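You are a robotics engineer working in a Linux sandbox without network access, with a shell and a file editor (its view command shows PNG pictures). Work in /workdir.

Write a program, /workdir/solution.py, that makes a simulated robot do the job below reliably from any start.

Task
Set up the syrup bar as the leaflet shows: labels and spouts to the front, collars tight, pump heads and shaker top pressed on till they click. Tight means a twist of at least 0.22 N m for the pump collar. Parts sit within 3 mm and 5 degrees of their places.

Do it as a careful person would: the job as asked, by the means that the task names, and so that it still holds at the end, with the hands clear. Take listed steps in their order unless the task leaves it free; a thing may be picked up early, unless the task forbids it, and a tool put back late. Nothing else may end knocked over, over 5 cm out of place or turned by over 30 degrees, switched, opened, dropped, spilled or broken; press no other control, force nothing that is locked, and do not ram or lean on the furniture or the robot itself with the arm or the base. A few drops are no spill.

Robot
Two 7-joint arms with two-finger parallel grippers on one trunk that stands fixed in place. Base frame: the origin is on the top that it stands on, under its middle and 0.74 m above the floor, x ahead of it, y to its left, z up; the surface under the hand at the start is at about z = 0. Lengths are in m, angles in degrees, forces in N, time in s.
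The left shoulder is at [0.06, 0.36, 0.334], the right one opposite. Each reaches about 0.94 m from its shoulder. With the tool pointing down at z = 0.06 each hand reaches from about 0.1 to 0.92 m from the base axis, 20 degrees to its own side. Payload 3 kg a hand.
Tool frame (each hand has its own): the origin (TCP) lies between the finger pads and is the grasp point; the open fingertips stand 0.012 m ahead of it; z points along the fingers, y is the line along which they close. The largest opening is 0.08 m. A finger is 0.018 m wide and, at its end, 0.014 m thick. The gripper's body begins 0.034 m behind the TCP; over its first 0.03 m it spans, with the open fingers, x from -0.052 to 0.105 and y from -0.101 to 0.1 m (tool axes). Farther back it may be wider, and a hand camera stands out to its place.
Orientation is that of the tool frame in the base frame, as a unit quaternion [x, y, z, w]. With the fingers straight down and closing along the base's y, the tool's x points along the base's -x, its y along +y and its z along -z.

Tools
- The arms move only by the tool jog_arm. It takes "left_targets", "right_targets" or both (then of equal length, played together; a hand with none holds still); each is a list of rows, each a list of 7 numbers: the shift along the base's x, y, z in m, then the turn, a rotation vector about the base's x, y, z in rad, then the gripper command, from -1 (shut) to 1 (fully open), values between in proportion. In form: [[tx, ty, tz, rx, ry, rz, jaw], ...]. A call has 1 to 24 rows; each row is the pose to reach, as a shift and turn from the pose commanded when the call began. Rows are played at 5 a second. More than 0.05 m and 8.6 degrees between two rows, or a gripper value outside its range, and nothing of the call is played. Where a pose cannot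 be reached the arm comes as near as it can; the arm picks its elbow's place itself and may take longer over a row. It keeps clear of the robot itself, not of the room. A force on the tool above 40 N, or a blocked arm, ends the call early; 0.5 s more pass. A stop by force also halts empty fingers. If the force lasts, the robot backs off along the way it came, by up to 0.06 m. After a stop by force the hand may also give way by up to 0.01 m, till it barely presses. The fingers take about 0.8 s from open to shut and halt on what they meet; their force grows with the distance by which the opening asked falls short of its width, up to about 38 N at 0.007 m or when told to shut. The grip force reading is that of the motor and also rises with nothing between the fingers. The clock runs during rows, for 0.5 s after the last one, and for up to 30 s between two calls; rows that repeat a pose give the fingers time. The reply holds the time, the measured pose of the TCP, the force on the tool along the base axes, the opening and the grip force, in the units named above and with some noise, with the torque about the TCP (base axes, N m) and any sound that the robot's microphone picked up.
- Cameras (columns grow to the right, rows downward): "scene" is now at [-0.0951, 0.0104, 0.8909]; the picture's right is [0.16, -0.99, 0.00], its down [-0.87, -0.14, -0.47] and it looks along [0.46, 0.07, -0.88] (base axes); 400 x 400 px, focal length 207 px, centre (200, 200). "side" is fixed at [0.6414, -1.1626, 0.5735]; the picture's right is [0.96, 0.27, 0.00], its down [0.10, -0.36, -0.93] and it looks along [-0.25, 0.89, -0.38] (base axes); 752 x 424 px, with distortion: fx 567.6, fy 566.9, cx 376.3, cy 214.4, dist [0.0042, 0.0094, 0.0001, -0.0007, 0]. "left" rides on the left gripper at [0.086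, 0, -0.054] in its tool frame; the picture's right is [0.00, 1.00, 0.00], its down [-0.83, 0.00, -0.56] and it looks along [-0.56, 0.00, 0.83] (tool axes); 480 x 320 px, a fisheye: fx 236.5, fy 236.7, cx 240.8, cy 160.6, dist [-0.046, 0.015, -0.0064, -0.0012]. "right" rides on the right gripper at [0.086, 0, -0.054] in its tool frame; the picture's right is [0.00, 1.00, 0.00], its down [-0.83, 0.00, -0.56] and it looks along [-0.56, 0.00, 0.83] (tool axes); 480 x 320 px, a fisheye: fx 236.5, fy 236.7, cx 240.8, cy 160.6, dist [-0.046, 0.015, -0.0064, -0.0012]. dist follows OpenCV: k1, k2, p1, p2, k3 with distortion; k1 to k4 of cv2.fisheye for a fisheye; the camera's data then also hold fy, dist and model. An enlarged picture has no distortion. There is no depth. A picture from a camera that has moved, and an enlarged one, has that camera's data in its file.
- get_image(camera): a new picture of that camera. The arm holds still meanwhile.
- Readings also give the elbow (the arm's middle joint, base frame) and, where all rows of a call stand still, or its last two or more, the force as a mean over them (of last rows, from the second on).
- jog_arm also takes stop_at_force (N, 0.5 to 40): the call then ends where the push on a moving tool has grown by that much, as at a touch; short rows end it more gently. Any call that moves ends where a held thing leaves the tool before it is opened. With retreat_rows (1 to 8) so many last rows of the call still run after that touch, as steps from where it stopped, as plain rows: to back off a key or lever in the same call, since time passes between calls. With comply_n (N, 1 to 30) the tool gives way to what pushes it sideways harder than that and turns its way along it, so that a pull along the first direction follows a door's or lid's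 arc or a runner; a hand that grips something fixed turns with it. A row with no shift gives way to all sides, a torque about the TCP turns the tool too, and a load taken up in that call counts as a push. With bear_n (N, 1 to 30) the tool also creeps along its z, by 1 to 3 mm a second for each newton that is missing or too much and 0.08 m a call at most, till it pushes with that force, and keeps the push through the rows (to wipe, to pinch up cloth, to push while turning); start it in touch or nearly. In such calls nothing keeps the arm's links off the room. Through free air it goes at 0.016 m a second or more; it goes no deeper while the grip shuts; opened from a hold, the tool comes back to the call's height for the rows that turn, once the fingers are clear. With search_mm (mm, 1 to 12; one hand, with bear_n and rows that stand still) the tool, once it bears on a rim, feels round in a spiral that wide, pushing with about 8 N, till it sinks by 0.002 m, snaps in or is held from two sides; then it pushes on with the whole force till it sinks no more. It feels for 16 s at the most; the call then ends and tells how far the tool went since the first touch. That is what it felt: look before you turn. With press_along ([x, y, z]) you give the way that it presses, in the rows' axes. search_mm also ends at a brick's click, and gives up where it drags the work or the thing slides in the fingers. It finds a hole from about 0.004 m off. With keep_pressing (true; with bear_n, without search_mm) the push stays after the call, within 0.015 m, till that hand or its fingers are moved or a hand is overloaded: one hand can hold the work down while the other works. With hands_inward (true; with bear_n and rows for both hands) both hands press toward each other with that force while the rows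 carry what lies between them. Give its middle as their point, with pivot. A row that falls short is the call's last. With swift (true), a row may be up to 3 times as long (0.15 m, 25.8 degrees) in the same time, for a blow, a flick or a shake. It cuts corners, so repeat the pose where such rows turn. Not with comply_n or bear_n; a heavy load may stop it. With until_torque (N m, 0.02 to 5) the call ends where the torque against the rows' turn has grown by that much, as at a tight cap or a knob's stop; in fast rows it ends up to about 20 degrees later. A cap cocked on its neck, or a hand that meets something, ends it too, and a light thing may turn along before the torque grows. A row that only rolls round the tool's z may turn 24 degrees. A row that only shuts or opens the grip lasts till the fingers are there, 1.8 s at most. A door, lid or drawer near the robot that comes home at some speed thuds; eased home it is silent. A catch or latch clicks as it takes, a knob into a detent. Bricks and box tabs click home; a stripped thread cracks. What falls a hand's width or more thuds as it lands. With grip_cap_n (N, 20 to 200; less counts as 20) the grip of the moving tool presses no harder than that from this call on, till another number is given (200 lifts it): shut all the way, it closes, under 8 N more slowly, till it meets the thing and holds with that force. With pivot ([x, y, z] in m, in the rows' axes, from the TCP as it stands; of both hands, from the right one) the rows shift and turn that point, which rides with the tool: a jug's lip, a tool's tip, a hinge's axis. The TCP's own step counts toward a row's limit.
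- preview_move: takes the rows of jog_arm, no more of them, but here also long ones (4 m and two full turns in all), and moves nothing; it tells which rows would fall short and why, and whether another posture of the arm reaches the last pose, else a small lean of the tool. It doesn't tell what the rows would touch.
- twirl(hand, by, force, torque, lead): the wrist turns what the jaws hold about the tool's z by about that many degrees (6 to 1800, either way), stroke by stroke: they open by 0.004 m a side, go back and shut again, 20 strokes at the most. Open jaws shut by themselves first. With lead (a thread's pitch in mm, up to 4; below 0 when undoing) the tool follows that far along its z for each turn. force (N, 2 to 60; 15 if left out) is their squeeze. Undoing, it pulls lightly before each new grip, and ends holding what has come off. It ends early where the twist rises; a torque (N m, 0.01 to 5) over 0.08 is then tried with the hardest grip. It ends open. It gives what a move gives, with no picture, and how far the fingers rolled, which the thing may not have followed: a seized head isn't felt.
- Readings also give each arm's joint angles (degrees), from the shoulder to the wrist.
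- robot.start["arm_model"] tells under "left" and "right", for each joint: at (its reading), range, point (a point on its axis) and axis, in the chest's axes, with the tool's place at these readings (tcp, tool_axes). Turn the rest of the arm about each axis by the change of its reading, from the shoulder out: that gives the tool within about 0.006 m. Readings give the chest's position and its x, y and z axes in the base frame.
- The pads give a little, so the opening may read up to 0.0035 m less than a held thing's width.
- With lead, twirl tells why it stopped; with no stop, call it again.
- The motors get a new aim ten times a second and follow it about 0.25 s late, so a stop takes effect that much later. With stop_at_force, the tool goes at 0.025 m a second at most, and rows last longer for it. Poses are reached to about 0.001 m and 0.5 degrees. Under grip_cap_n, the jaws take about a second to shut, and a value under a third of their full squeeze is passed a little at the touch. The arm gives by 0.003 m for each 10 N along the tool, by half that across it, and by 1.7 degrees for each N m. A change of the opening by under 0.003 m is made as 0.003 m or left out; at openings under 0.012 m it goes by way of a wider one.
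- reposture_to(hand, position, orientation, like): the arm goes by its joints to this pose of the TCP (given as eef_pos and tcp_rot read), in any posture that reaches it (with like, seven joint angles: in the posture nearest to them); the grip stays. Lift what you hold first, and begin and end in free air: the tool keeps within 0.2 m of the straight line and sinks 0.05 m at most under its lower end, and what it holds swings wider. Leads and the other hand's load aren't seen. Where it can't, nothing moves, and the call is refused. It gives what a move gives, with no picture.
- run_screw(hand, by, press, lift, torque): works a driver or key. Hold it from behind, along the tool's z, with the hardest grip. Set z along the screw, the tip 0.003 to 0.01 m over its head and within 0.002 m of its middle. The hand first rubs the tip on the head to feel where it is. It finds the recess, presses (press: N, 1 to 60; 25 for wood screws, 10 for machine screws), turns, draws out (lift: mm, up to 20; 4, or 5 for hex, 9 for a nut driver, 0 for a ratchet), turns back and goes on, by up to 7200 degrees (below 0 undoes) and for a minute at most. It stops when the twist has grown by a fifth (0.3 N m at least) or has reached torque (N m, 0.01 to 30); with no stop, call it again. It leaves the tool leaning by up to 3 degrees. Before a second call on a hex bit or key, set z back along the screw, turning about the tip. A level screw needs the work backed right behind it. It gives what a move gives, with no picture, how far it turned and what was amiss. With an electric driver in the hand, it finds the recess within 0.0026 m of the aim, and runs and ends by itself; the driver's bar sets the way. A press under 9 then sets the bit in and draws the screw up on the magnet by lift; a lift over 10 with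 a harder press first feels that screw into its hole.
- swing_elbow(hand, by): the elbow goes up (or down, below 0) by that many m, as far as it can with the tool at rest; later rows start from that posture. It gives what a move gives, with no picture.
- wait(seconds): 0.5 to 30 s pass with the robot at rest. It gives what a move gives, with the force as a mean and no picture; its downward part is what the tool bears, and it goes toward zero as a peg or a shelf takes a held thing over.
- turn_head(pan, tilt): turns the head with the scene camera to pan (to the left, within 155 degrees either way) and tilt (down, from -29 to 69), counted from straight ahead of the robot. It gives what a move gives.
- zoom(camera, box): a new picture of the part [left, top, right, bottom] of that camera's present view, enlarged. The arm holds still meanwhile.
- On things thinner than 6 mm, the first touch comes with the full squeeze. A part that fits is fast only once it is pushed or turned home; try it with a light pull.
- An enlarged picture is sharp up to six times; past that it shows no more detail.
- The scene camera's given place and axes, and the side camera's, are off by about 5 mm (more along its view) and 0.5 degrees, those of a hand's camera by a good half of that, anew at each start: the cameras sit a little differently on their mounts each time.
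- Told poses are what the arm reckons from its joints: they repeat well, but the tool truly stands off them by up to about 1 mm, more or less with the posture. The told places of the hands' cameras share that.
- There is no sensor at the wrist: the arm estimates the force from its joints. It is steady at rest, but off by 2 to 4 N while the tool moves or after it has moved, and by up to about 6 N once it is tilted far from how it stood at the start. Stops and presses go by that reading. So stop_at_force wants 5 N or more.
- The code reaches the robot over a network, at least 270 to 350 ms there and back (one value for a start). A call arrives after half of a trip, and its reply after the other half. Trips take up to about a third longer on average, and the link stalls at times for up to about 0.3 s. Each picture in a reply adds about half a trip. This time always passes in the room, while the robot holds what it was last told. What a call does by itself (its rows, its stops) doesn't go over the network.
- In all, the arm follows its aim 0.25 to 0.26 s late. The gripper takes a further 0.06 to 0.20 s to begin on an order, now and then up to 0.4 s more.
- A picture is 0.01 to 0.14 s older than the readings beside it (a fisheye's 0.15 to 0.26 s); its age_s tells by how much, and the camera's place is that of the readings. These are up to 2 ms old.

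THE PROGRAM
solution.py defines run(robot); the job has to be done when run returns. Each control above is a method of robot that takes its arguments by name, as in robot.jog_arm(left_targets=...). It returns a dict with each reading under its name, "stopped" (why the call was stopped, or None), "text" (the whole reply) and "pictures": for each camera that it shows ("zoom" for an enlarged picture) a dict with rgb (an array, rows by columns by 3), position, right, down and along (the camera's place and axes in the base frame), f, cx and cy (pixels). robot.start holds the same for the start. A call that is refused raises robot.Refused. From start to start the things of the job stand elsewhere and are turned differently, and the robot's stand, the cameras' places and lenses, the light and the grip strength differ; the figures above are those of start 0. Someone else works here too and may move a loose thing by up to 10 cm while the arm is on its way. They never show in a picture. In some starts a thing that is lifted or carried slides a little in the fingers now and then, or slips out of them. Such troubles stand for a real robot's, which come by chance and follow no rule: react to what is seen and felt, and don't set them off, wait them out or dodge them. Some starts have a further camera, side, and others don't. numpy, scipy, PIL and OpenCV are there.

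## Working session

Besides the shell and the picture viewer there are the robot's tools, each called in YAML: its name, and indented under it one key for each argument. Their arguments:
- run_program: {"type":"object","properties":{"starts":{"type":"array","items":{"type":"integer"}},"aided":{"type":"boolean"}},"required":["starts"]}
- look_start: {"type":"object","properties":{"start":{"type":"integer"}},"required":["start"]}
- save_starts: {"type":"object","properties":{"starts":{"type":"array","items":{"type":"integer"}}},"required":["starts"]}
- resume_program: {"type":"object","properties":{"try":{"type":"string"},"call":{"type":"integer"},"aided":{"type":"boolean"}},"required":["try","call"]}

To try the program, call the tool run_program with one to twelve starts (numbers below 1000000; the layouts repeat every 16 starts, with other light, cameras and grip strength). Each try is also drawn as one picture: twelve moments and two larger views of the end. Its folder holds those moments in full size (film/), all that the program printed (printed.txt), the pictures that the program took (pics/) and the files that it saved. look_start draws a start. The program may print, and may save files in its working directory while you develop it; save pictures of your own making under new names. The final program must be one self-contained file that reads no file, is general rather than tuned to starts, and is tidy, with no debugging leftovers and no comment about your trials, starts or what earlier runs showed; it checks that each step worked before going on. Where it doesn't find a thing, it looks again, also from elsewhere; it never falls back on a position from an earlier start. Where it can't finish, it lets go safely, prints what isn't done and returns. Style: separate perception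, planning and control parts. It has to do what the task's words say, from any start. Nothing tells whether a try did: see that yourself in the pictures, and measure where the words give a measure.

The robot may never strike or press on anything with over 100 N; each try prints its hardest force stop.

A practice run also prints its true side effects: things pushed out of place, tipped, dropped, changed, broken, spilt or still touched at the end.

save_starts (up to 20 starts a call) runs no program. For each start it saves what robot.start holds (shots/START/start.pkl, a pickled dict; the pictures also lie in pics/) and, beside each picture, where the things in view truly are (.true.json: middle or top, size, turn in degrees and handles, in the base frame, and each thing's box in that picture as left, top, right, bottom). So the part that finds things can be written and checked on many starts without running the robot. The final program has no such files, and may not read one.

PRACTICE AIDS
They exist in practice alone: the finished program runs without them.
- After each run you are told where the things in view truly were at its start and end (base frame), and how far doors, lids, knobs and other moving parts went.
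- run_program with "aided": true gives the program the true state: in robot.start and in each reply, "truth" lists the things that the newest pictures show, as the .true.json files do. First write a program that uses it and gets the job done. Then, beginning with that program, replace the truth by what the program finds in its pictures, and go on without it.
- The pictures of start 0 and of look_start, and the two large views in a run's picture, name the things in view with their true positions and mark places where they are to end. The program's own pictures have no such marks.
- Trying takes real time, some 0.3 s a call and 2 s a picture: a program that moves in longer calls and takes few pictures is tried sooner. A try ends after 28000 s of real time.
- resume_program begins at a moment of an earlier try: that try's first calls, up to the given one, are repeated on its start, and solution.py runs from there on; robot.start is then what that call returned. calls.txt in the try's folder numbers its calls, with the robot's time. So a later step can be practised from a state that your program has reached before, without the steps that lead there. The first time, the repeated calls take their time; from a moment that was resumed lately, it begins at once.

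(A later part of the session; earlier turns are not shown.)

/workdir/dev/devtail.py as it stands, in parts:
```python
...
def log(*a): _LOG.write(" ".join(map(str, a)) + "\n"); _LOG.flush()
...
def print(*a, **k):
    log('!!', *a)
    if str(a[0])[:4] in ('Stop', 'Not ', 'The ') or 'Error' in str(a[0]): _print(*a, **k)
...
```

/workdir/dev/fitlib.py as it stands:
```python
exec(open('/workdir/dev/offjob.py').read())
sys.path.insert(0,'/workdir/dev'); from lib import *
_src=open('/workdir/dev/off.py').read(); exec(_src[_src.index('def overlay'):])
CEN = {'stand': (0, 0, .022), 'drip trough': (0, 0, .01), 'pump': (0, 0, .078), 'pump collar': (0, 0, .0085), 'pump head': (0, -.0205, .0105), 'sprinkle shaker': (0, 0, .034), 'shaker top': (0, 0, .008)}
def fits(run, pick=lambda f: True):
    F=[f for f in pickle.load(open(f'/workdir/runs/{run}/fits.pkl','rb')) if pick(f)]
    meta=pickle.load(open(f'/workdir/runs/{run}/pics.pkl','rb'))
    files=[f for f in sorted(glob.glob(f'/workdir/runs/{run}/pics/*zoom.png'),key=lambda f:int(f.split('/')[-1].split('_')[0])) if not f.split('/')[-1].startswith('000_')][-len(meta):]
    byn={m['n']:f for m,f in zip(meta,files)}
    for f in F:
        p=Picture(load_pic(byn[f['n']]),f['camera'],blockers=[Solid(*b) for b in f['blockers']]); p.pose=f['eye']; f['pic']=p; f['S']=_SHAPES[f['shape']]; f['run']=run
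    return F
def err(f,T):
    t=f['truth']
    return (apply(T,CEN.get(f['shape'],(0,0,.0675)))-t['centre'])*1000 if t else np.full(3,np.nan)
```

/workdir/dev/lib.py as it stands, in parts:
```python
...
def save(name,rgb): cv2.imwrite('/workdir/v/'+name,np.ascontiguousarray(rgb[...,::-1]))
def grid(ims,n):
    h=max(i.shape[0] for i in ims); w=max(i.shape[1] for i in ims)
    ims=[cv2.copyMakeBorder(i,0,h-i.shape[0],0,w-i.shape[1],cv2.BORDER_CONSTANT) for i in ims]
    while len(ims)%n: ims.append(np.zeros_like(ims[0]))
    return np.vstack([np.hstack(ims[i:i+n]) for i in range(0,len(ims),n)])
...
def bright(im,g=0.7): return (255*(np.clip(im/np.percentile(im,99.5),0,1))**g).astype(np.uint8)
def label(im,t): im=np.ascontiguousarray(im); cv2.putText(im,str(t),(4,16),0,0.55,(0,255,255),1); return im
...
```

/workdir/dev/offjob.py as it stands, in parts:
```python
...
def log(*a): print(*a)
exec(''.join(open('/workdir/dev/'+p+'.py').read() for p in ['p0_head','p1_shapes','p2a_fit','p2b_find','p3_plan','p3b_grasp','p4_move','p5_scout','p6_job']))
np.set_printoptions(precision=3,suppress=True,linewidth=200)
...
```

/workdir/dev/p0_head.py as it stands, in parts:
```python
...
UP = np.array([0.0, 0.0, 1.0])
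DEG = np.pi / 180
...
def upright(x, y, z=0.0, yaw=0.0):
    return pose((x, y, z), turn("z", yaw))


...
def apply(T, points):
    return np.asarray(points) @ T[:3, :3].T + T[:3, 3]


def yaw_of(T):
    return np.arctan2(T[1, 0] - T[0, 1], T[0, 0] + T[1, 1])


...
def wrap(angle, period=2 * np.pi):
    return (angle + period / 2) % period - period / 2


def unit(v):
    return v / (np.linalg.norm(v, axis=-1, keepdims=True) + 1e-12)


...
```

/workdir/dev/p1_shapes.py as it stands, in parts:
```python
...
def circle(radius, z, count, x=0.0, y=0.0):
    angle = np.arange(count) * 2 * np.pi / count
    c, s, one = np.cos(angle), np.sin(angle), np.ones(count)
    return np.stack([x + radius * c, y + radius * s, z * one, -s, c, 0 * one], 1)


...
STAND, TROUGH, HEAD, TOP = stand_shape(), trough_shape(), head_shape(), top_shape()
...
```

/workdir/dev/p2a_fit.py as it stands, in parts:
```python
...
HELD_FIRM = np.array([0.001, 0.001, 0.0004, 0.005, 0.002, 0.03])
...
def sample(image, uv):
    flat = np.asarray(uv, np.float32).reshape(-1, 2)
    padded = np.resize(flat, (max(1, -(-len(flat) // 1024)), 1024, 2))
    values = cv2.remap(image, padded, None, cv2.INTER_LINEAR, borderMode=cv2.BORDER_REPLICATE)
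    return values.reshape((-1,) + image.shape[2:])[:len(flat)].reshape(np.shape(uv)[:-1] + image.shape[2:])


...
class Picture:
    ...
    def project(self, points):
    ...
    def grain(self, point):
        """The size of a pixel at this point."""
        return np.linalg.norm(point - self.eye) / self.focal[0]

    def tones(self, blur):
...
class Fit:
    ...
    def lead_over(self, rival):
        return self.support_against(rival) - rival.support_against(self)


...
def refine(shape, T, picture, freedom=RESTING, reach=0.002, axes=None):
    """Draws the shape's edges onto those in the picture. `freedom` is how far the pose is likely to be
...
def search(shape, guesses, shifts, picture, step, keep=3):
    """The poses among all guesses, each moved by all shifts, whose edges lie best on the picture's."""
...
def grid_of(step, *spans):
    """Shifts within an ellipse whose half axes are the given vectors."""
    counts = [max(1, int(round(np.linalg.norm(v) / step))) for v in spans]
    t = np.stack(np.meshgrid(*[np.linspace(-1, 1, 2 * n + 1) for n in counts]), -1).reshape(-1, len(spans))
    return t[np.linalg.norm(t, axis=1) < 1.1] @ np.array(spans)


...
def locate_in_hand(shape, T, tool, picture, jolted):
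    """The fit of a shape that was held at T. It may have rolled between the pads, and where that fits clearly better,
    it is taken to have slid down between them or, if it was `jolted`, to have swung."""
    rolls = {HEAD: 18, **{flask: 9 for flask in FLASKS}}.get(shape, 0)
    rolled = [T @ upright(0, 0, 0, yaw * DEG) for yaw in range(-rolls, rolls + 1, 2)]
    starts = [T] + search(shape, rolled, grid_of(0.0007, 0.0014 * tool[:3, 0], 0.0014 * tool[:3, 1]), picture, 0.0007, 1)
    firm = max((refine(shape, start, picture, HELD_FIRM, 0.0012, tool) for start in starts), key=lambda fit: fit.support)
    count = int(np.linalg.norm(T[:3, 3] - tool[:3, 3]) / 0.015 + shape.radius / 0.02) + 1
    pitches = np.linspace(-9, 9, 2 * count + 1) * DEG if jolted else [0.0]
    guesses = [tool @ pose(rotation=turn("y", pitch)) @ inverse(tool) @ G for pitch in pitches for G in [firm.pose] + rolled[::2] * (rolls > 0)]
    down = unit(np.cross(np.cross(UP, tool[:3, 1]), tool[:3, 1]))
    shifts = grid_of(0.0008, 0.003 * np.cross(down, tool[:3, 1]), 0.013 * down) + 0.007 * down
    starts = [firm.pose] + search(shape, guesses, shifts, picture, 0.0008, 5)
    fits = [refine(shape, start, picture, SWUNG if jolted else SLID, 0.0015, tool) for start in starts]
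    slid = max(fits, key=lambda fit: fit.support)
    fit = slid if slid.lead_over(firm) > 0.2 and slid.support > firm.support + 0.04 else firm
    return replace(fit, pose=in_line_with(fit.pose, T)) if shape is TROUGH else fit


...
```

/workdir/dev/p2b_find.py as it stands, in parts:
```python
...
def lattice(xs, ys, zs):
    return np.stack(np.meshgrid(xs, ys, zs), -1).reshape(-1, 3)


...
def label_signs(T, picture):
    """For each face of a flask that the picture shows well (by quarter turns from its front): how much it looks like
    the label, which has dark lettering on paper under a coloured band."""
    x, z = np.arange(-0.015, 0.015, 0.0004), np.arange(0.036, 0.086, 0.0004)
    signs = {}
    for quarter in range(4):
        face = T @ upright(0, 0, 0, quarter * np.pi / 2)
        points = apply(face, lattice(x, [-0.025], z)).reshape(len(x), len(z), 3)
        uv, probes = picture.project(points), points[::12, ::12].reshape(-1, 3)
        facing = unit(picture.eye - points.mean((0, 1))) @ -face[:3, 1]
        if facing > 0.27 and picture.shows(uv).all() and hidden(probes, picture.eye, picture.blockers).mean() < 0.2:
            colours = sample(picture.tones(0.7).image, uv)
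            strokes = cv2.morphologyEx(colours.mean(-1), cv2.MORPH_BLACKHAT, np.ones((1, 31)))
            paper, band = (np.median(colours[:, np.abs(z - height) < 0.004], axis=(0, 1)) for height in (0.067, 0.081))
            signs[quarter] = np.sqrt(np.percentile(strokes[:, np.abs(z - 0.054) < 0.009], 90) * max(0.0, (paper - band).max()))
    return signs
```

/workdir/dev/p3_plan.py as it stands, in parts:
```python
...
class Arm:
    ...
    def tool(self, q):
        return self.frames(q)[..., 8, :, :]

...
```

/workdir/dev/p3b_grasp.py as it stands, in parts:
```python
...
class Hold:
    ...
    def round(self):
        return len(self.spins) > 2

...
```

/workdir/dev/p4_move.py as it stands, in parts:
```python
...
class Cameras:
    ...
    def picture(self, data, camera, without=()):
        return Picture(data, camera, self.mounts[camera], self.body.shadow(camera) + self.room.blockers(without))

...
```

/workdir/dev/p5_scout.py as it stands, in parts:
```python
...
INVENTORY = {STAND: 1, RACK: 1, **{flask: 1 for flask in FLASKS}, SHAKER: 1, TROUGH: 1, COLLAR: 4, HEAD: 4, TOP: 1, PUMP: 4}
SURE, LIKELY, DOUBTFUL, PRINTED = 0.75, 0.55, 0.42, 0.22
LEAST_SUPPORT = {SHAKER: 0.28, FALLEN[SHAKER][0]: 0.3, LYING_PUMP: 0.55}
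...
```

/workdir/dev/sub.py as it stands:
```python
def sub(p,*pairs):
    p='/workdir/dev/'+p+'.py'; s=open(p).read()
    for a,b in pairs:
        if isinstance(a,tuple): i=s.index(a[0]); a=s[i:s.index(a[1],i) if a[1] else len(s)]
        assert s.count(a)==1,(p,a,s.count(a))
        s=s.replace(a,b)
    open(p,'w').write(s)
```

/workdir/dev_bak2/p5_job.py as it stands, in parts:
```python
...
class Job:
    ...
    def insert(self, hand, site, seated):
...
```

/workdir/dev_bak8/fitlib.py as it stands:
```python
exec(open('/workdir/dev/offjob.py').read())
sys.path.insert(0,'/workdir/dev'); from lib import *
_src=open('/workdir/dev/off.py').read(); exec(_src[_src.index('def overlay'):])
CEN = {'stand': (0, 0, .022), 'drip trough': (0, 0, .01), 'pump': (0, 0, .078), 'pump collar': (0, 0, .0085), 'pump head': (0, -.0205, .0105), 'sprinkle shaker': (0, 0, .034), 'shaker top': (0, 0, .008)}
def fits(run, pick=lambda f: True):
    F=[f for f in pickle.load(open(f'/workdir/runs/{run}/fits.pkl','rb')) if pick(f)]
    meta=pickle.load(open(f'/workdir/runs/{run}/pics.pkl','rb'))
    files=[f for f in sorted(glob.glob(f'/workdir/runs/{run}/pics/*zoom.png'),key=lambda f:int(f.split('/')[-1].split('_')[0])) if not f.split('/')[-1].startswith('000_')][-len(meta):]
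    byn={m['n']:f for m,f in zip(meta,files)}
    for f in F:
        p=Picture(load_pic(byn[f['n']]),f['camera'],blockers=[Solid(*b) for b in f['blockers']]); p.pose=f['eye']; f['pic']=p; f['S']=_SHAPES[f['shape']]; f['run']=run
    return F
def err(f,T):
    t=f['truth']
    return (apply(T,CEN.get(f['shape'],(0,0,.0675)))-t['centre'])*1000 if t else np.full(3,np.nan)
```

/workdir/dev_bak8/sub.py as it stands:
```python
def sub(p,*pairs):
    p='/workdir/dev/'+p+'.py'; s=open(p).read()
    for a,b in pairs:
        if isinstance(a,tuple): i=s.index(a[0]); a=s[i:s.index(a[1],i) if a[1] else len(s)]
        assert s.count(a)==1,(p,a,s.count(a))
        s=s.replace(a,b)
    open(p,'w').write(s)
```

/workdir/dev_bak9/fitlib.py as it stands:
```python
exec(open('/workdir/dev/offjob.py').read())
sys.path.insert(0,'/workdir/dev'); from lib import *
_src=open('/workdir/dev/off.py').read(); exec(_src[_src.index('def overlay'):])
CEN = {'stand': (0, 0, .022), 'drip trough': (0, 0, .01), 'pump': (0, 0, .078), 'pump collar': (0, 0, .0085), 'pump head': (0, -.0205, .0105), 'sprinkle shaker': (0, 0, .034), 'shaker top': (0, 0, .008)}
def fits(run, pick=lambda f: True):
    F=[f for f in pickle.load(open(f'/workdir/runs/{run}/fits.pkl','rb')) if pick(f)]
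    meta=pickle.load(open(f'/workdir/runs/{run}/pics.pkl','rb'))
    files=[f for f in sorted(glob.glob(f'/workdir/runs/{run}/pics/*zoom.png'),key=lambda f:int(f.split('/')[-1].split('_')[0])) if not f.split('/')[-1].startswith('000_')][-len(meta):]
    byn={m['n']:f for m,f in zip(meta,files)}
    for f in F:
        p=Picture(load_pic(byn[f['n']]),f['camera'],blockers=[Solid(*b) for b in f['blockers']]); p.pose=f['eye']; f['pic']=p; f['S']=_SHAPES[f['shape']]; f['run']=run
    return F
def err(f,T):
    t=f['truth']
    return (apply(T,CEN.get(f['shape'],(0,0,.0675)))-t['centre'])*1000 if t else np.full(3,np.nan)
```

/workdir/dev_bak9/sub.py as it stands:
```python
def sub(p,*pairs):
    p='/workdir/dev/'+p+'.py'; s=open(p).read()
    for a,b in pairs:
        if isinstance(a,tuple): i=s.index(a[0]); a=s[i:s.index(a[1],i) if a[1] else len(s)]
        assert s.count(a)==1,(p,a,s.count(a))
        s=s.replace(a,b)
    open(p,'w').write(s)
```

```bash
cd /workdir; export OMP_NUM_THREADS=1 OPENBLAS_NUM_THREADS=1; grep -n -E '^(RESTING|HELD_FIRM|SLID|SWUNG|UNCALIB)' -A1 dev/p2a_fit.py | head; 
cat > dev/t41.py <<'E'
import glob,re,numpy as np
R=[]
for f in sorted(glob.glob('/workdir/runs/0[23]*_start*/log.txt')):
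    if int(f.split('/')[3][:3])<28: continue
    site=None; first=True; bad=False
    for l in open(f):
        if l.startswith('== ') : site=l[3:].strip(); first=True; bad=bad or 'DROP' in l
        if l.startswith('!!'): first=False
        m=re.search(r'#(\d+) in hand (\S+) \d+ .* ERR \[(.*?)\] yaw (\S+) tilt.*before ERR \[(.*?)\] yaw (\S+)',l)
        if m and site and site.endswith('flask') and ' of ' not in site and first:
            R.append((f.split('/')[3],int(m[1]),site[:4],float(m[4]),float(m[6]),*map(float,m[3].split()),*map(float,m[5].split()))); first=False
A=np.array([r[3:] for r in R]); print(len(A))
for n,c in (('yaw after',0),('yaw before',1)): print(n,np.percentile(np.abs(A[:,c]),[50,90,97,99,100]).round(1))
for n,c in (('xy after',2),('xy before',5)): print(n,np.percentile(np.hypot(A[:,c],A[:,c+1]),[50,90,97,99,100]).round(1))
for r in R:
    if abs(r[3])>2 or abs(r[4])>2.4: print(r)
E
python3 dev/t41.py; grep -l 'does not go in\|does not stand right' runs/0[23]*/log.txt | awk -F/ '$2>="028"' | while read f; do echo $f $(grep -h 'does not go in\|does not stand right' $f | sed 's/.*: the //' | sort | uniq -c); done
```

```text
8:RESTING = np.array([0.02, 0.02, 0.0002, 0.001, 0.001, 0.5])
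9:UNCALIBRATED = np.array([0.02, 0.02, 0.004, 0.005, 0.005, 0.5])
10:HELD_FIRM = np.array([0.001, 0.001, 0.0004, 0.005, 0.002, 0.03])
11:SLID = np.array([0.002, 0.001, 0.003, 0.005, 0.003, 0.05])
12:SWUNG = np.array([0.002, 0.001, 0.003, 0.01, 0.06, 0.1])
13-
192
yaw after [0.4 1.2 1.7 3.3 4.1]
yaw before [0.4 0.9 1.3 2.7 5.1]
xy after [0.9 1.8 2.3 2.6 2.9]
xy before [0.9 1.7 2.2 2.8 3.5]
('029_start109', 130, 'choc', 1.3, 2.7, 1.5, -0.1, 0.1, 1.6, 0.4, -0.7)
('029_start113', 119, 'choc', -3.7, -0.2, 0.7, -0.7, 0.8, -0.6, -1.3, 1.1)
('032_start98', 177, 'mint', 0.3, -2.9, -1.1, 0.2, -0.7, -0.8, 0.0, 3.4)
('034_start104', 159, 'choc', 1.1, 5.1, 0.5, 2.6, -0.9, 1.0, 1.4, 4.7)
('034_start106', 186, 'rasp', 4.1, -0.1, 0.3, 0.0, -0.4, 0.0, 0.4, -0.4)
('034_start109', 148, 'rasp', 3.3, 2.5, -1.0, 2.0, 0.3, -0.9, 2.4, 0.4)
('035_start109', 151, 'choc', 3.3, -0.2, 2.2, 1.3, 0.3, 0.6, 0.6, -0.2)
('035_start109', 178, 'rasp', -3.3, 0.3, 0.6, 0.7, 0.4, -0.1, -0.1, 0.4)
runs/028_start122/log.txt 2 raspberry flask does not go in
runs/032_start100/log.txt 1 drip trough does not go in
runs/032_start101/log.txt 4 pump head does not go in
runs/034_start104/log.txt 1 raspberry flask does not stand right
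runs/034_start108/log.txt 2 chocolate flask does not go in
runs/035_start109/log.txt 2 raspberry flask does not go in 1 raspberry flask does not stand right
```

```bash
cd /workdir; export OMP_NUM_THREADS=1 OPENBLAS_NUM_THREADS=1
cat > dev/t42.py <<'E'
# dataset of rectified flask faces
exec(open('/workdir/dev/fitlib.py').read())
out=[]
runs=[r.split('/')[-1] for r in sorted(glob.glob('/workdir/runs/0[23]*_start*')) if int(r.split('/')[-1][:3])>=27][int(sys.argv[1])::2]
x,z=np.arange(-0.026,0.026,0.0004),np.arange(0.005,0.103,0.0004)
for run in runs:
    try: F=fits(run,lambda f:f['kind']=='rest' and f['shape'].endswith('flask') and f['truth'] and f['support']>.35 and f['truth']['tilt']<3)
    except Exception as e: print(run,'skip',type(e).__name__); continue
    for f in F:
        T=upright(*f['fit'][:2,3],f['T'][2,3],yaw_of(f['fit'])); p=f['pic']
        for q,s in label_signs(T,p).items():
            face=T@upright(0,0,0,q*np.pi/2); pts=apply(face,lattice(x,[-.025],z)).reshape(len(x),len(z),3)
            lab=abs(wrap(yaw_of(face)-f['truth']['yaw']*DEG))<.7
            out.append(dict(run=run,n=f['n'],shape=f['shape'],lab=lab,sign=s,facing=unit(p.eye-apply(face,(0,-.025,.06)))@-face[:3,1],placed=T[2,3]>.01,grain=p.grain(T[:3,3]+.06*UP),
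                img=sample(p.tones(.7).image,p.project(pts)).astype(np.float16)))
pickle.dump(out,open(f'/workdir/v/faces{sys.argv[1]}.pkl','wb')); print(len(out))
E
(timeout 570 python3 dev/t42.py 0 & timeout 570 python3 dev/t42.py 1; wait); sed -n '/^class Tones/,/^class Picture/p' dev/p2a_fit.py; sed -n '/def tones/,/def [a-su-z]/p' dev/p2a_fit.py
```

```text
369
445
class Tones:
    """The smoothed logarithm of a picture's colours, with the size of its slope's noise."""
    image: np.ndarray
    noise: float
    blur: float

    @cached_property
    def edges(self):
        """For each pixel, twice the direction across an edge, as a vector that is as long as the edge is clear."""
        gx, gy = (cv2.Sobel(self.image, cv2.CV_32F, *order, scale=1 / 8) for order in ((1, 0), (0, 1)))
        xx, yy, xy = (np.einsum("ijk,ijk->ij", a, b) for a, b in ((gx, gx), (gy, gy), (gx, gy)))
        window = 2 * int(self.blur + 0.5) + 1
        scale = cv2.dilate(xx + yy, np.ones((window, window))) + (2.5 * self.noise) ** 2
        return np.dstack([(xx - yy) / scale, 2 * xy / scale]).astype(np.float32)


class Picture:
    def tones(self, blur):
        blur = 2 ** (round(2 * np.log2(max(blur, 0.7))) / 2)
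        if blur not in self._tones:
            image = cv2.GaussianBlur(self.logarithm, (0, 0), blur)
            noise = np.median(np.linalg.norm(np.diff(image[::5], axis=1), axis=-1)) + 0.004 / blur
            self._tones[blur] = Tones(image, noise, blur)
        return self._tones[blur]


class Outline:
    """The edge points of a shape at pose T that a picture shows, or with `whole` all that face its camera."""

    def __init__(self, shape, T, picture, whole=False):
        eye = apply(inverse(T), picture.eye)
        rows = np.vstack(shape.edges(eye))
        keep = ~hidden(rows[:, :3], eye, shape.opaque) & (np.abs((unit(rows[:, :3] - eye) * rows[:, 3:]).sum(1)) < 0.96)
        if not whole:
            points = apply(T, rows[keep, :3])
            keep[keep] = picture.shows(picture.project(points)) & ~hidden(points, picture.eye, picture.blockers)
        self.picture, self.index, self.local = picture, np.flatnonzero(keep), rows[keep]
        self.place(T)

    def place(self, T):
```

```bash
cd /workdir; export OMP_NUM_THREADS=1 OPENBLAS_NUM_THREADS=1
cat > dev/t43.py <<'E'
import sys; sys.path.insert(0,'/workdir/dev')
from lib import *
import pickle,cv2
D=sum((pickle.load(open(f'/workdir/v/faces{i}.pkl','rb')) for i in (0,1)),[])
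L=sorted([d for d in D if d['lab']],key=lambda d:d['sign']); B=sorted([d for d in D if not d['lab']],key=lambda d:-d['sign'])
print(len(L),[round(float(d['sign']),2) for d in L[:14]]); print(len(B),[(round(float(d['sign']),2),d['run'][:3]+d['run'][9:],d['n']) for d in B[:14]])
def im(d):
    a=np.exp(d['img'].astype(np.float32)).transpose(1,0,2)[::-1]; a=(a/np.percentile(a,99)*255).clip(0,255).astype(np.uint8)
    return label(np.ascontiguousarray(a),f"{d['sign']:.2f} {d['facing']:.2f}")
good=[next(d for d in L[::-1] if d['shape'].startswith(k) and d['facing']>.5) for k in ('cake','choc','rasp','mint')]
save('a.png',grid([im(d) for d in good+L[:16]+B[:10]],10))
E
python3 dev/t43.py; grep -n 'logarithm' dev/p2a_fit.py | head -2
```

```text
331 [0.39, 0.4, 0.4, 0.41, 0.42, 0.42, 0.42, 0.42, 0.43, 0.44, 0.44, 0.44, 0.45, 0.45]
483 [(0.34, '033128', 218), (0.28, '028120', 154), (0.27, '029120', 203), (0.26, '033128', 163), (0.25, '03296', 162), (0.24, '034104', 205), (0.24, '03296', 226), (0.23, '034105', 138), (0.22, '035105', 109), (0.22, '035109', 213), (0.22, '032105', 99), (0.22, '027105', 99), (0.21, '029118', 171), (0.21, '034110', 172)]
53:    """The smoothed logarithm of a picture's colours, with the size of its slope's noise."""
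80:        self.logarithm = np.log(self.rgb + np.float32(0.15 * np.percentile(self.rgb[::4, ::4], 75) + 2))
```

View /workdir/v/a.png

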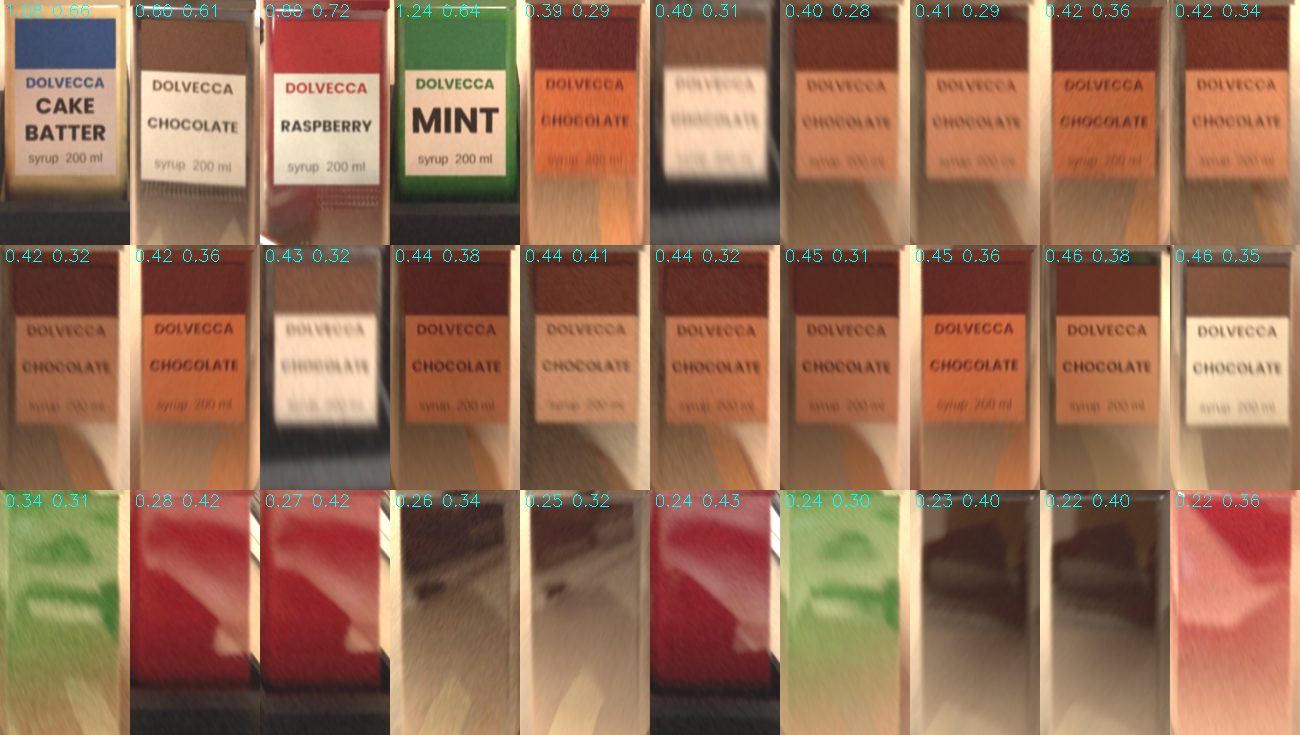

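```bash
cd /workdir; export OMP_NUM_THREADS=1 OPENBLAS_NUM_THREADS=1
cat > dev/t44.py <<'E'
import pickle,cv2,numpy as np
from scipy import ndimage
D=sum((pickle.load(open(f'/workdir/v/faces{i}.pkl','rb')) for i in (0,1)),[])
X,Z=np.arange(-0.026,0.026,0.0004),np.arange(0.005,0.103,0.0004)
lab=np.array([d['lab'] for d in D])
def crop(d,hx,z0,z1):
    kx,kz=np.abs(X)<hx,(Z>z0)&(Z<z1); return d['img'].astype(np.float32)[kx][:,kz],Z[kz]
def feats(d):
    c,z=crop(d,.015,.033,.09); b=c.mean(-1); f={}
    st=cv2.morphologyEx(b,cv2.MORPH_BLACKHAT,np.ones((1,31))); f['strokes']=np.percentile(st[:,np.abs(z-.054)<.009],90)
    for k in (4,6):
        g=(c[:,:-2*k]-c[:,2*k:]).max(-1); zz=z[k:-k]; near=np.abs(zz-.0755)<.004
        f[f'step{k}']=max(0,np.percentile(g,15,axis=0)[near].max())
        g=(b[:,:-2*k]-b[:,2*k:]); f[f'bstep{k}']=max(0,np.percentile(g,15,axis=0)[near].max())
    for w in (11,15):
        sx=cv2.morphologyEx(b,cv2.MORPH_BLACKHAT,np.ones((w,1))); f[f'sx{w}']=np.percentile(sx[:,np.abs(z-.054)<.009],90)
    # rows: dips of the x-mean profile
    p=b.mean(0); dip=cv2.morphologyEx(p[None],cv2.MORPH_BLACKHAT,np.ones((1,41)))[0]
    f['brand']=dip[np.abs(z-.069)<.003].max(); f['name']=dip[np.abs(z-.054)<.007].max(); f['foot']=dip[np.abs(z-.039)<.003].max()
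    p=np.median(st,axis=0); f['mbrand']=p[np.abs(z-.069)<.003].max(); f['mname']=p[np.abs(z-.054)<.007].max()
    band=b[:,(z>.08)]; f['flat']=band.std()
    f['old']=d['sign']; return f
F=[feats(d) for d in D]; F={k:np.array([f[k] for f in F]) for k in F[0]}
def rep(n,v): print(f'{n:22s} label min',np.sort(v[lab])[[0,1,3,10]].round(3),' blank max',np.sort(v[~lab])[::-1][[0,1,3,10]].round(3),' ratio %.2f'%(v[lab].min()/v[~lab].max()))
for k,v in F.items(): rep(k,v)
import itertools
K=[k for k in F if k not in('old','flat')]; R=[]
for n in (2,3):
    for c in itertools.combinations(K,n):
        v=np.prod([F[k] for k in c],0)**(1/n); R.append((v[lab].min()/v[~lab].max(),c,v))
for n in (2,3):
    for r,c,v in sorted([r for r in R if len(r[1])==n],key=lambda r:-r[0])[:5]: rep('*'.join(c),v)
E
python3 dev/t44.py
```

```text
strokes                label min [0.165 0.192 0.202 0.216]  blank max [0.467 0.455 0.279 0.176]  ratio 0.35
step4                  label min [0.69  0.707 0.747 0.826]  blank max [0.268 0.248 0.231 0.174]  ratio 2.57
bstep4                 label min [0.504 0.52  0.593 0.639]  blank max [0.177 0.166 0.145 0.11 ]  ratio 2.85
step6                  label min [0.729 0.776 0.807 0.881]  blank max [0.401 0.348 0.334 0.274]  ratio 1.82
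bstep6                 label min [0.581 0.623 0.625 0.667]  blank max [0.278 0.264 0.218 0.187]  ratio 2.09
sx11                   label min [0.035 0.057 0.089 0.11 ]  blank max [0.098 0.098 0.081 0.073]  ratio 0.36
sx15                   label min [0.039 0.061 0.095 0.122]  blank max [0.113 0.11  0.096 0.083]  ratio 0.35
brand                  label min [0.099 0.109 0.151 0.196]  blank max [0.411 0.379 0.21  0.191]  ratio 0.24
name                   label min [0.182 0.222 0.237 0.257]  blank max [0.404 0.373 0.253 0.199]  ratio 0.45
foot                   label min [0.05  0.053 0.07  0.09 ]  blank max [0.35  0.306 0.283 0.219]  ratio 0.14
mbrand                 label min [0.107 0.108 0.145 0.182]  blank max [0.395 0.387 0.249 0.165]  ratio 0.27
mname                  label min [0.184 0.23  0.233 0.253]  blank max [0.475 0.467 0.29  0.165]  ratio 0.39
flat                   label min [0.009 0.01  0.01  0.013]  blank max [0.424 0.403 0.356 0.288]  ratio 0.02
old                    label min [0.394 0.397 0.408 0.438]  blank max [0.336 0.279 0.258 0.22 ]  ratio 1.17
bstep4*mbrand          label min [0.236 0.244 0.295 0.345]  blank max [0.083 0.082 0.066 0.057]  ratio 2.82
step4*bstep4           label min [0.599 0.6   0.659 0.75 ]  blank max [0.218 0.185 0.178 0.134]  ratio 2.75
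bstep4*brand           label min [0.227 0.247 0.302 0.358]  blank max [0.084 0.08  0.078 0.052]  ratio 2.69
bstep4*bstep6          label min [0.561 0.582 0.624 0.66 ]  blank max [0.216 0.215 0.173 0.148]  ratio 2.60
step4*brand            label min [0.261 0.277 0.344 0.415]  blank max [0.104 0.099 0.096 0.064]  ratio 2.50
step4*bstep4*mbrand    label min [0.337 0.349 0.409 0.471]  blank max [0.1   0.1   0.092 0.068]  ratio 3.38
bstep4*bstep6*mbrand   label min [0.333 0.334 0.397 0.434]  blank max [0.099 0.098 0.097 0.074]  ratio 3.36
bstep4*step6*brand     label min [0.357 0.383 0.443 0.499]  blank max [0.109 0.109 0.095 0.073]  ratio 3.26
step4*step6*brand      label min [0.392 0.409 0.484 0.551]  blank max [0.121 0.118 0.103 0.084]  ratio 3.24
bstep4*step6*mbrand    label min [0.366 0.38  0.436 0.493]  blank max [0.114 0.113 0.11  0.084]  ratio 3.21
```

```bash
cd /workdir; export OMP_NUM_THREADS=1 OPENBLAS_NUM_THREADS=1
python3 - <<'E'
exec(open('/workdir/dev/sub.py').read())
sub('p2b_find',
('''the label, which has dark lettering on paper under a coloured band."""
    x, z = np.arange(-0.015, 0.015, 0.0004), np.arange(0.036, 0.086, 0.0004)''','''the label, whose dark band ends in a sharp, level edge above a line of lettering. Blank faces show reflections."""
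    x, z = np.arange(-0.015, 0.015, 0.0004), np.arange(0.052, 0.086, 0.0004)'''),
(('''            colours = sample(picture.tones(0.7).image, uv)
            strokes''','''    return signs'''),'''            brightness = sample(picture.tones(0.7).image, uv).mean(-1)
            steps = np.percentile(brightness[:, :-8] - brightness[:, 8:], 15, axis=0)[np.abs(z[4:-4] - 0.0755) < 0.004]
            lines = np.median(cv2.morphologyEx(brightness, cv2.MORPH_BLACKHAT, np.ones((1, 31))), axis=0)[np.abs(z - 0.069) < 0.003]
            signs[quarter] = np.cbrt(max(steps.max(), 0.0) ** 2 * lines.max())
'''))
sub('p5_scout',('0.75, 0.55, 0.42, 0.22','0.75, 0.55, 0.42, 0.18'))
E
(timeout 570 python3 dev/t42.py 0 & timeout 570 python3 dev/t42.py 1; wait); python3 dev/t43.py; cat dev/regress.py
```

```text
393
455
351 [0.3, 0.3, 0.3, 0.31, 0.34, 0.34, 0.35, 0.37, 0.39, 0.39, 0.39, 0.41, 0.41, 0.42]
497 [(0.09, '034106', 172), (0.08, '028122', 208), (0.08, '032106', 178), (0.08, '028120', 137), (0.07, '033128', 218), (0.07, '033135', 1115), (0.07, '034104', 181), (0.07, '028114', 175), (0.06, '029114', 163), (0.06, '029120', 186), (0.06, '032105', 99), (0.06, '028126', 141), (0.06, '029112', 165), (0.05, '032106', 178)]
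# regress.py SHAPE-substrings RUNGLOB [kind]: refit logged pictures, list errors
exec(open('/workdir/dev/fitlib.py').read())
import collections
key,pat=sys.argv[1],sys.argv[2]; kinds=sys.argv[3:] or ['hand','rest']
stats=collections.defaultdict(list)
for run in sorted(r.split('/')[-1] for r in glob.glob('/workdir/runs/'+pat)):
    try: F=fits(run,lambda f:any(k in f['shape'] for k in key.split(',')) and f['kind'] in kinds)
    except Exception as e: continue
    for f in F:
        S=COLLARED_PUMP if f.get('looks') else f['S']; p=f['pic']
        if f['kind']=='hand': fit=locate_in_hand(S,f['T'],f['tool'],p,False)
        elif S is TROUGH: fit=locate_trough(f['T'],p,*f['args'])
        elif S is HEAD: fit=locate_head(f['T'],p,*f['args'])
        else: fit=locate(S,f['T'],p,*f['args'])
        p._tones={}; moved_=np.linalg.norm(fit.pose[:3,3]-f['fit'][:3,3])*1000
        if not f['truth']:
            if moved_>1.2: print(run[4:],f['n'],f['kind'],f['shape'],'no truth; new-T',((fit.pose-f['T'])[:3,3]*1000).round(1),'old-T',((f['fit']-f['T'])[:3,3]*1000).round(1),'%.2f %.2f'%(fit.support,f['support']))
            continue
        dy=lambda T:np.degrees(wrap(yaw_of(T)-f['truth']['yaw']*DEG,S.symmetry or 1e-6))
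        e,e0=err(f,fit.pose),err(f,f['fit'])
        name=f['shape'].split()[-1]
        stats[name,f['kind']].append((np.linalg.norm(e),abs(dy(fit.pose)),np.linalg.norm(e0),abs(dy(f['fit'])),fit.support,f['support']))
        if abs(dy(fit.pose))>3 and S is not TOP or np.linalg.norm(e)>2 and np.linalg.norm(e)>np.linalg.norm(e0)+.6 or abs(e[2])>2.5: print(run[4:],f['n'],f['kind'],f['shape'],'err',e.round(1),'yaw %.1f'%dy(fit.pose),'sup %.2f'%fit.support,'| old',e0.round(1),'%.1f'%dy(f['fit']),'| prior %.1f'%dy(f['T']),err(f,f['T']).round(1))
for k,v in stats.items():
    v=np.array(v); print(k,len(v),'median',np.median(v,0).round(2),'p90',np.percentile(v,90,axis=0).round(2))
```

```bash
cd /workdir; export OMP_NUM_THREADS=1 OPENBLAS_NUM_THREADS=1
sed -i 's/0.75, 0.55, 0.42, 0.18/0.75, 0.55, 0.42, 0.17/' dev/p5_scout.py
sed -n '/^def overlay/,$p' dev/off.py | head -20
cat > dev/t45.py <<'E'
exec(open('/workdir/dev/fitlib.py').read())
ims=[]
for run,n in (('035_start109',178),('035_start109',151),('034_start106',186),('029_start113',119),('034_start104',159),('032_start98',177),('029_start109',130)):
    f=fits(run,lambda f:f['kind']=='hand' and f['n']==n)[0]; S,T,tool,p=f['S'],f['T'],f['tool'],f['pic']
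    rolled = [T @ upright(0, 0, 0, yaw * DEG) for yaw in range(-9, 10, 2)]
    starts = [T] + search(S, rolled, grid_of(0.0007, 0.0014 * tool[:3, 0], 0.0014 * tool[:3, 1]), p, 0.0007, 1)
    R=[refine(S,s,p,HELD_FIRM,.0012,tool) for s in starts]
    dy=lambda T:np.degrees(wrap(yaw_of(T)-f['truth']['yaw']*DEG,np.pi/2))
    print(run,n,'prior %.1f'%dy(T),[('%.1f'%dy(s),'%.1f'%dy(r.pose),'%.3f'%r.support) for s,r in zip(starts,R)],'lead %.2f'%R[1].lead_over(R[0]))
    if len(ims)<6 and n in (178,186,151):
        for r in R:
            a=cv2.resize(bright((p.rgb).astype(np.uint8)),None,fx=2,fy=2,interpolation=cv2.INTER_CUBIC); uv=p.project(apply(r.pose,r.local))*2+.5
            for (u,v),s in zip(uv,r.sure): cv2.circle(a,(int(u),int(v)),1,(0,255,0) if s>.5 else (0,0,255),-1)
            c=uv.mean(0).astype(int); ims.append(np.ascontiguousarray(np.pad(a,((300,300),(300,300),(0,0)))[c[1]+20:c[1]+560,c[0]+80:c[0]+520]))
save('a.png',grid(ims[::2]+ims[1::2],3))
E
python3 dev/t45.py
```

```text
def overlay(shape,T,pic,g=0.6,win=0.0006,im=None):
    im=bright(pic.rgb,g).copy() if im is None else im; o=Outline(shape,T,pic)
    if len(o.points)>5:
        off,sure,_=o.match(win)
        for (u,v),s in zip(o.uv,sure): cv2.circle(im,(int(round(u*8)),int(round(v*8))),6,(0,255,0) if s>0.4 else (255,0,0),-1,cv2.LINE_AA,3)
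    return im
def desc(T): return f'xyz {T[:3,3]*1000} yaw {np.degrees(yaw_of(T)):.2f} lean {np.degrees(lean_of(T)):.2f}'
def edge_report(shape,items,win=0.001,names=None):
    """per edge: best offsets (horizontal normal/radial, z) in mm"""
    acc={}
    for T,pic in items:
        eye=apply(inverse(T),pic.eye); rows=shape.edges(eye); ids=np.concatenate([[i if i<len(shape.creases) else -1-int(round(np.hypot(*r[0,:2])*1e4))]*len(r) for i,r in enumerate(rows)])
        o=Outline(shape,T,pic)
        if len(o.points)<6: continue
        off,sure,d=o.match(win); d=d@T[:3,:3]
        vert=np.abs(o.local[:,5])>0.9
        n=np.where(vert[:,None],unit(o.local[:,:3]*[1,1,0]),np.cross(o.local[:,3:],UP))
        for k in np.unique(ids[o.index]):
            m=ids[o.index]==k; acc.setdefault(k,[]).append(np.c_[(d*n).sum(1)[m],d[m,2],off[m],sure[m]])
    out={}
035_start109 178 prior 0.3 [('0.3', '-0.5', '0.632'), ('-2.7', '-3.3', '0.643')] lead -0.07
035_start109 151 prior -0.2 [('-0.2', '0.0', '0.409'), ('4.8', '3.3', '0.506')] lead 0.10
034_start106 186 prior -0.1 [('-0.1', '-0.1', '0.559'), ('4.9', '4.1', '0.632')] lead 0.08
029_start113 119 prior -0.2 [('-0.2', '0.1', '0.468'), ('-3.2', '-3.7', '0.556')] lead 0.21
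034_start104 159 prior 5.1 [('5.1', '5.2', '0.546'), ('2.1', '1.5', '0.583')] lead 0.08
032_start98 177 prior -2.9 [('-2.9', '-1.8', '0.543'), ('-3.9', '-3.1', '0.541')] lead 0.08
029_start109 130 prior 2.7 [('2.7', '1.3', '0.554'), ('5.7', '6.3', '0.499')] lead -0.06
```

View /workdir/v/a.png

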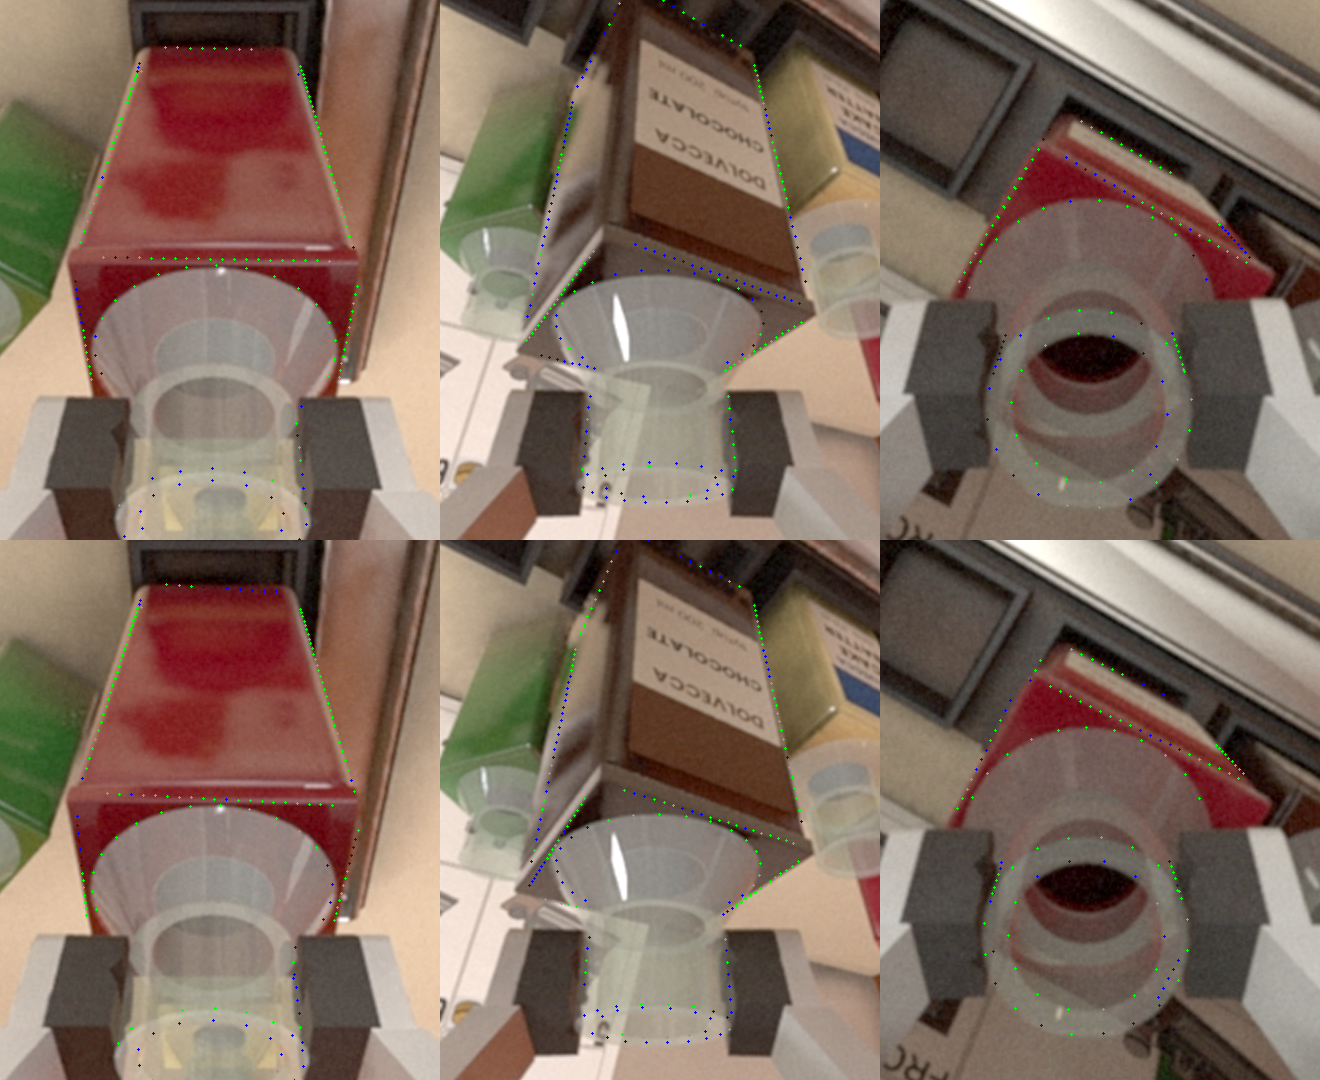

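```bash
cd /workdir; export OMP_NUM_THREADS=1 OPENBLAS_NUM_THREADS=1
python3 - <<'E'
exec(open('/workdir/dev/sub.py').read())
sub('p2a_fit',
('''    starts = [T] + search(shape, rolled, grid_of(0.0007, 0.0014 * tool[:3, 0], 0.0014 * tool[:3, 1]), picture, 0.0007, 1)
''','''    nudges = grid_of(0.0007, 0.0014 * tool[:3, 0], 0.0014 * tool[:3, 1])
    starts = [T] + search(shape, rolled if jolted or shape is HEAD else [T], nudges, picture, 0.0007, 1)
'''),
('''    """The fit of a shape that was held at T. It may have rolled between the pads, and where that fits clearly better,
    it is taken to have slid down between them or, if it was `jolted`, to have swung."""''',
'''    """The fit of a shape that was held at T. Where that fits clearly better, it is taken to have slid down between
    the pads and rolled there or, if it was `jolted`, to have swung. A head rolls easily in any case."""'''))
E
(timeout 575 python3 dev/regress.py flask '02[89]*' hand > v/r1.txt & timeout 575 python3 dev/regress.py flask '03[245]*' hand > v/r2.txt; wait); cat v/r1.txt v/r2.txt | cut -c1-190
```

```text
start122 237 hand raspberry flask err [ 4.7 -0.5 -0.4] yaw -4.5 sup 0.55 | old [4.5 0.9 0.2] -0.1 | prior -3.8 [ 4.2  0.4 -0.4]
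start122 253 hand raspberry flask err [ 2.2 -3.8  1.4] yaw -0.7 sup 0.62 | old [ 0.5 -0.6  0.3] -0.4 | prior -7.1 [ 3.9 -5.7 -0.2]
start109 130 hand chocolate flask err [ 2.2 -0.4  0.1] yaw 1.8 sup 0.61 | old [ 1.5 -0.1  0.1] 1.3 | prior 2.7 [ 1.6  0.4 -0.7]
('flask', 'hand') 198 median [1.11 0.35 1.11 0.32 0.7  0.7 ] p90 [1.94 0.96 1.89 0.99 0.75 0.75]
start103 55 hand chocolate flask err [0.9 0.8 6.1] yaw 0.3 sup 0.41 | old [0.9 0.8 6.1] 0.3 | prior -1.9 [0.4 0.5 6.7]
start104 159 hand chocolate flask err [ 1.2  3.2 -1.7] yaw -1.3 sup 0.70 | old [ 0.5  2.6 -0.9] 1.1 | prior 5.1 [1.  1.4 4.7]
start106 189 hand raspberry flask err [-0.  -0.9  0.9] yaw 3.4 sup 0.70 | old [-0.  -0.9  0.9] 3.4 | prior 3.6 [ 0.4 -0.5  0.7]
start108 169 hand chocolate flask err [-5.7 -2.7 -0.3] yaw -8.8 sup 0.49 | old [-3.4 -2.1 -0.2] -0.3 | prior -8.0 [-4.2 -4.  -0.2]
start109 148 hand raspberry flask err [-1.1  1.9  0.3] yaw 3.5 sup 0.63 | old [-1.   2.   0.3] 3.3 | prior 2.5 [-0.9  2.4  0.4]
start109 151 hand raspberry flask err [-1.3  1.   0.2] yaw 3.6 sup 0.61 | old [0.1 0.7 0.2] -3.1 | prior 2.6 [-1.2  0.9  0.5]
start109 181 hand raspberry flask err [ 0.6  1.5 -0.5] yaw -4.2 sup 0.64 | old [ 0.7  1.5 -0.5] -4.6 | prior -3.6 [ 0.1  0.9 -0.5]
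start109 202 hand raspberry flask err [1.6 6.1 0.6] yaw -5.0 sup 0.41 | old [1.6 2.8 0.7] 0.4 | prior -6.1 [1.9 6.  0.7]
('flask', 'hand') 175 median [1.4  0.36 1.36 0.38 0.69 0.69] p90 [2.52 1.27 2.52 1.28 0.74 0.74]
```

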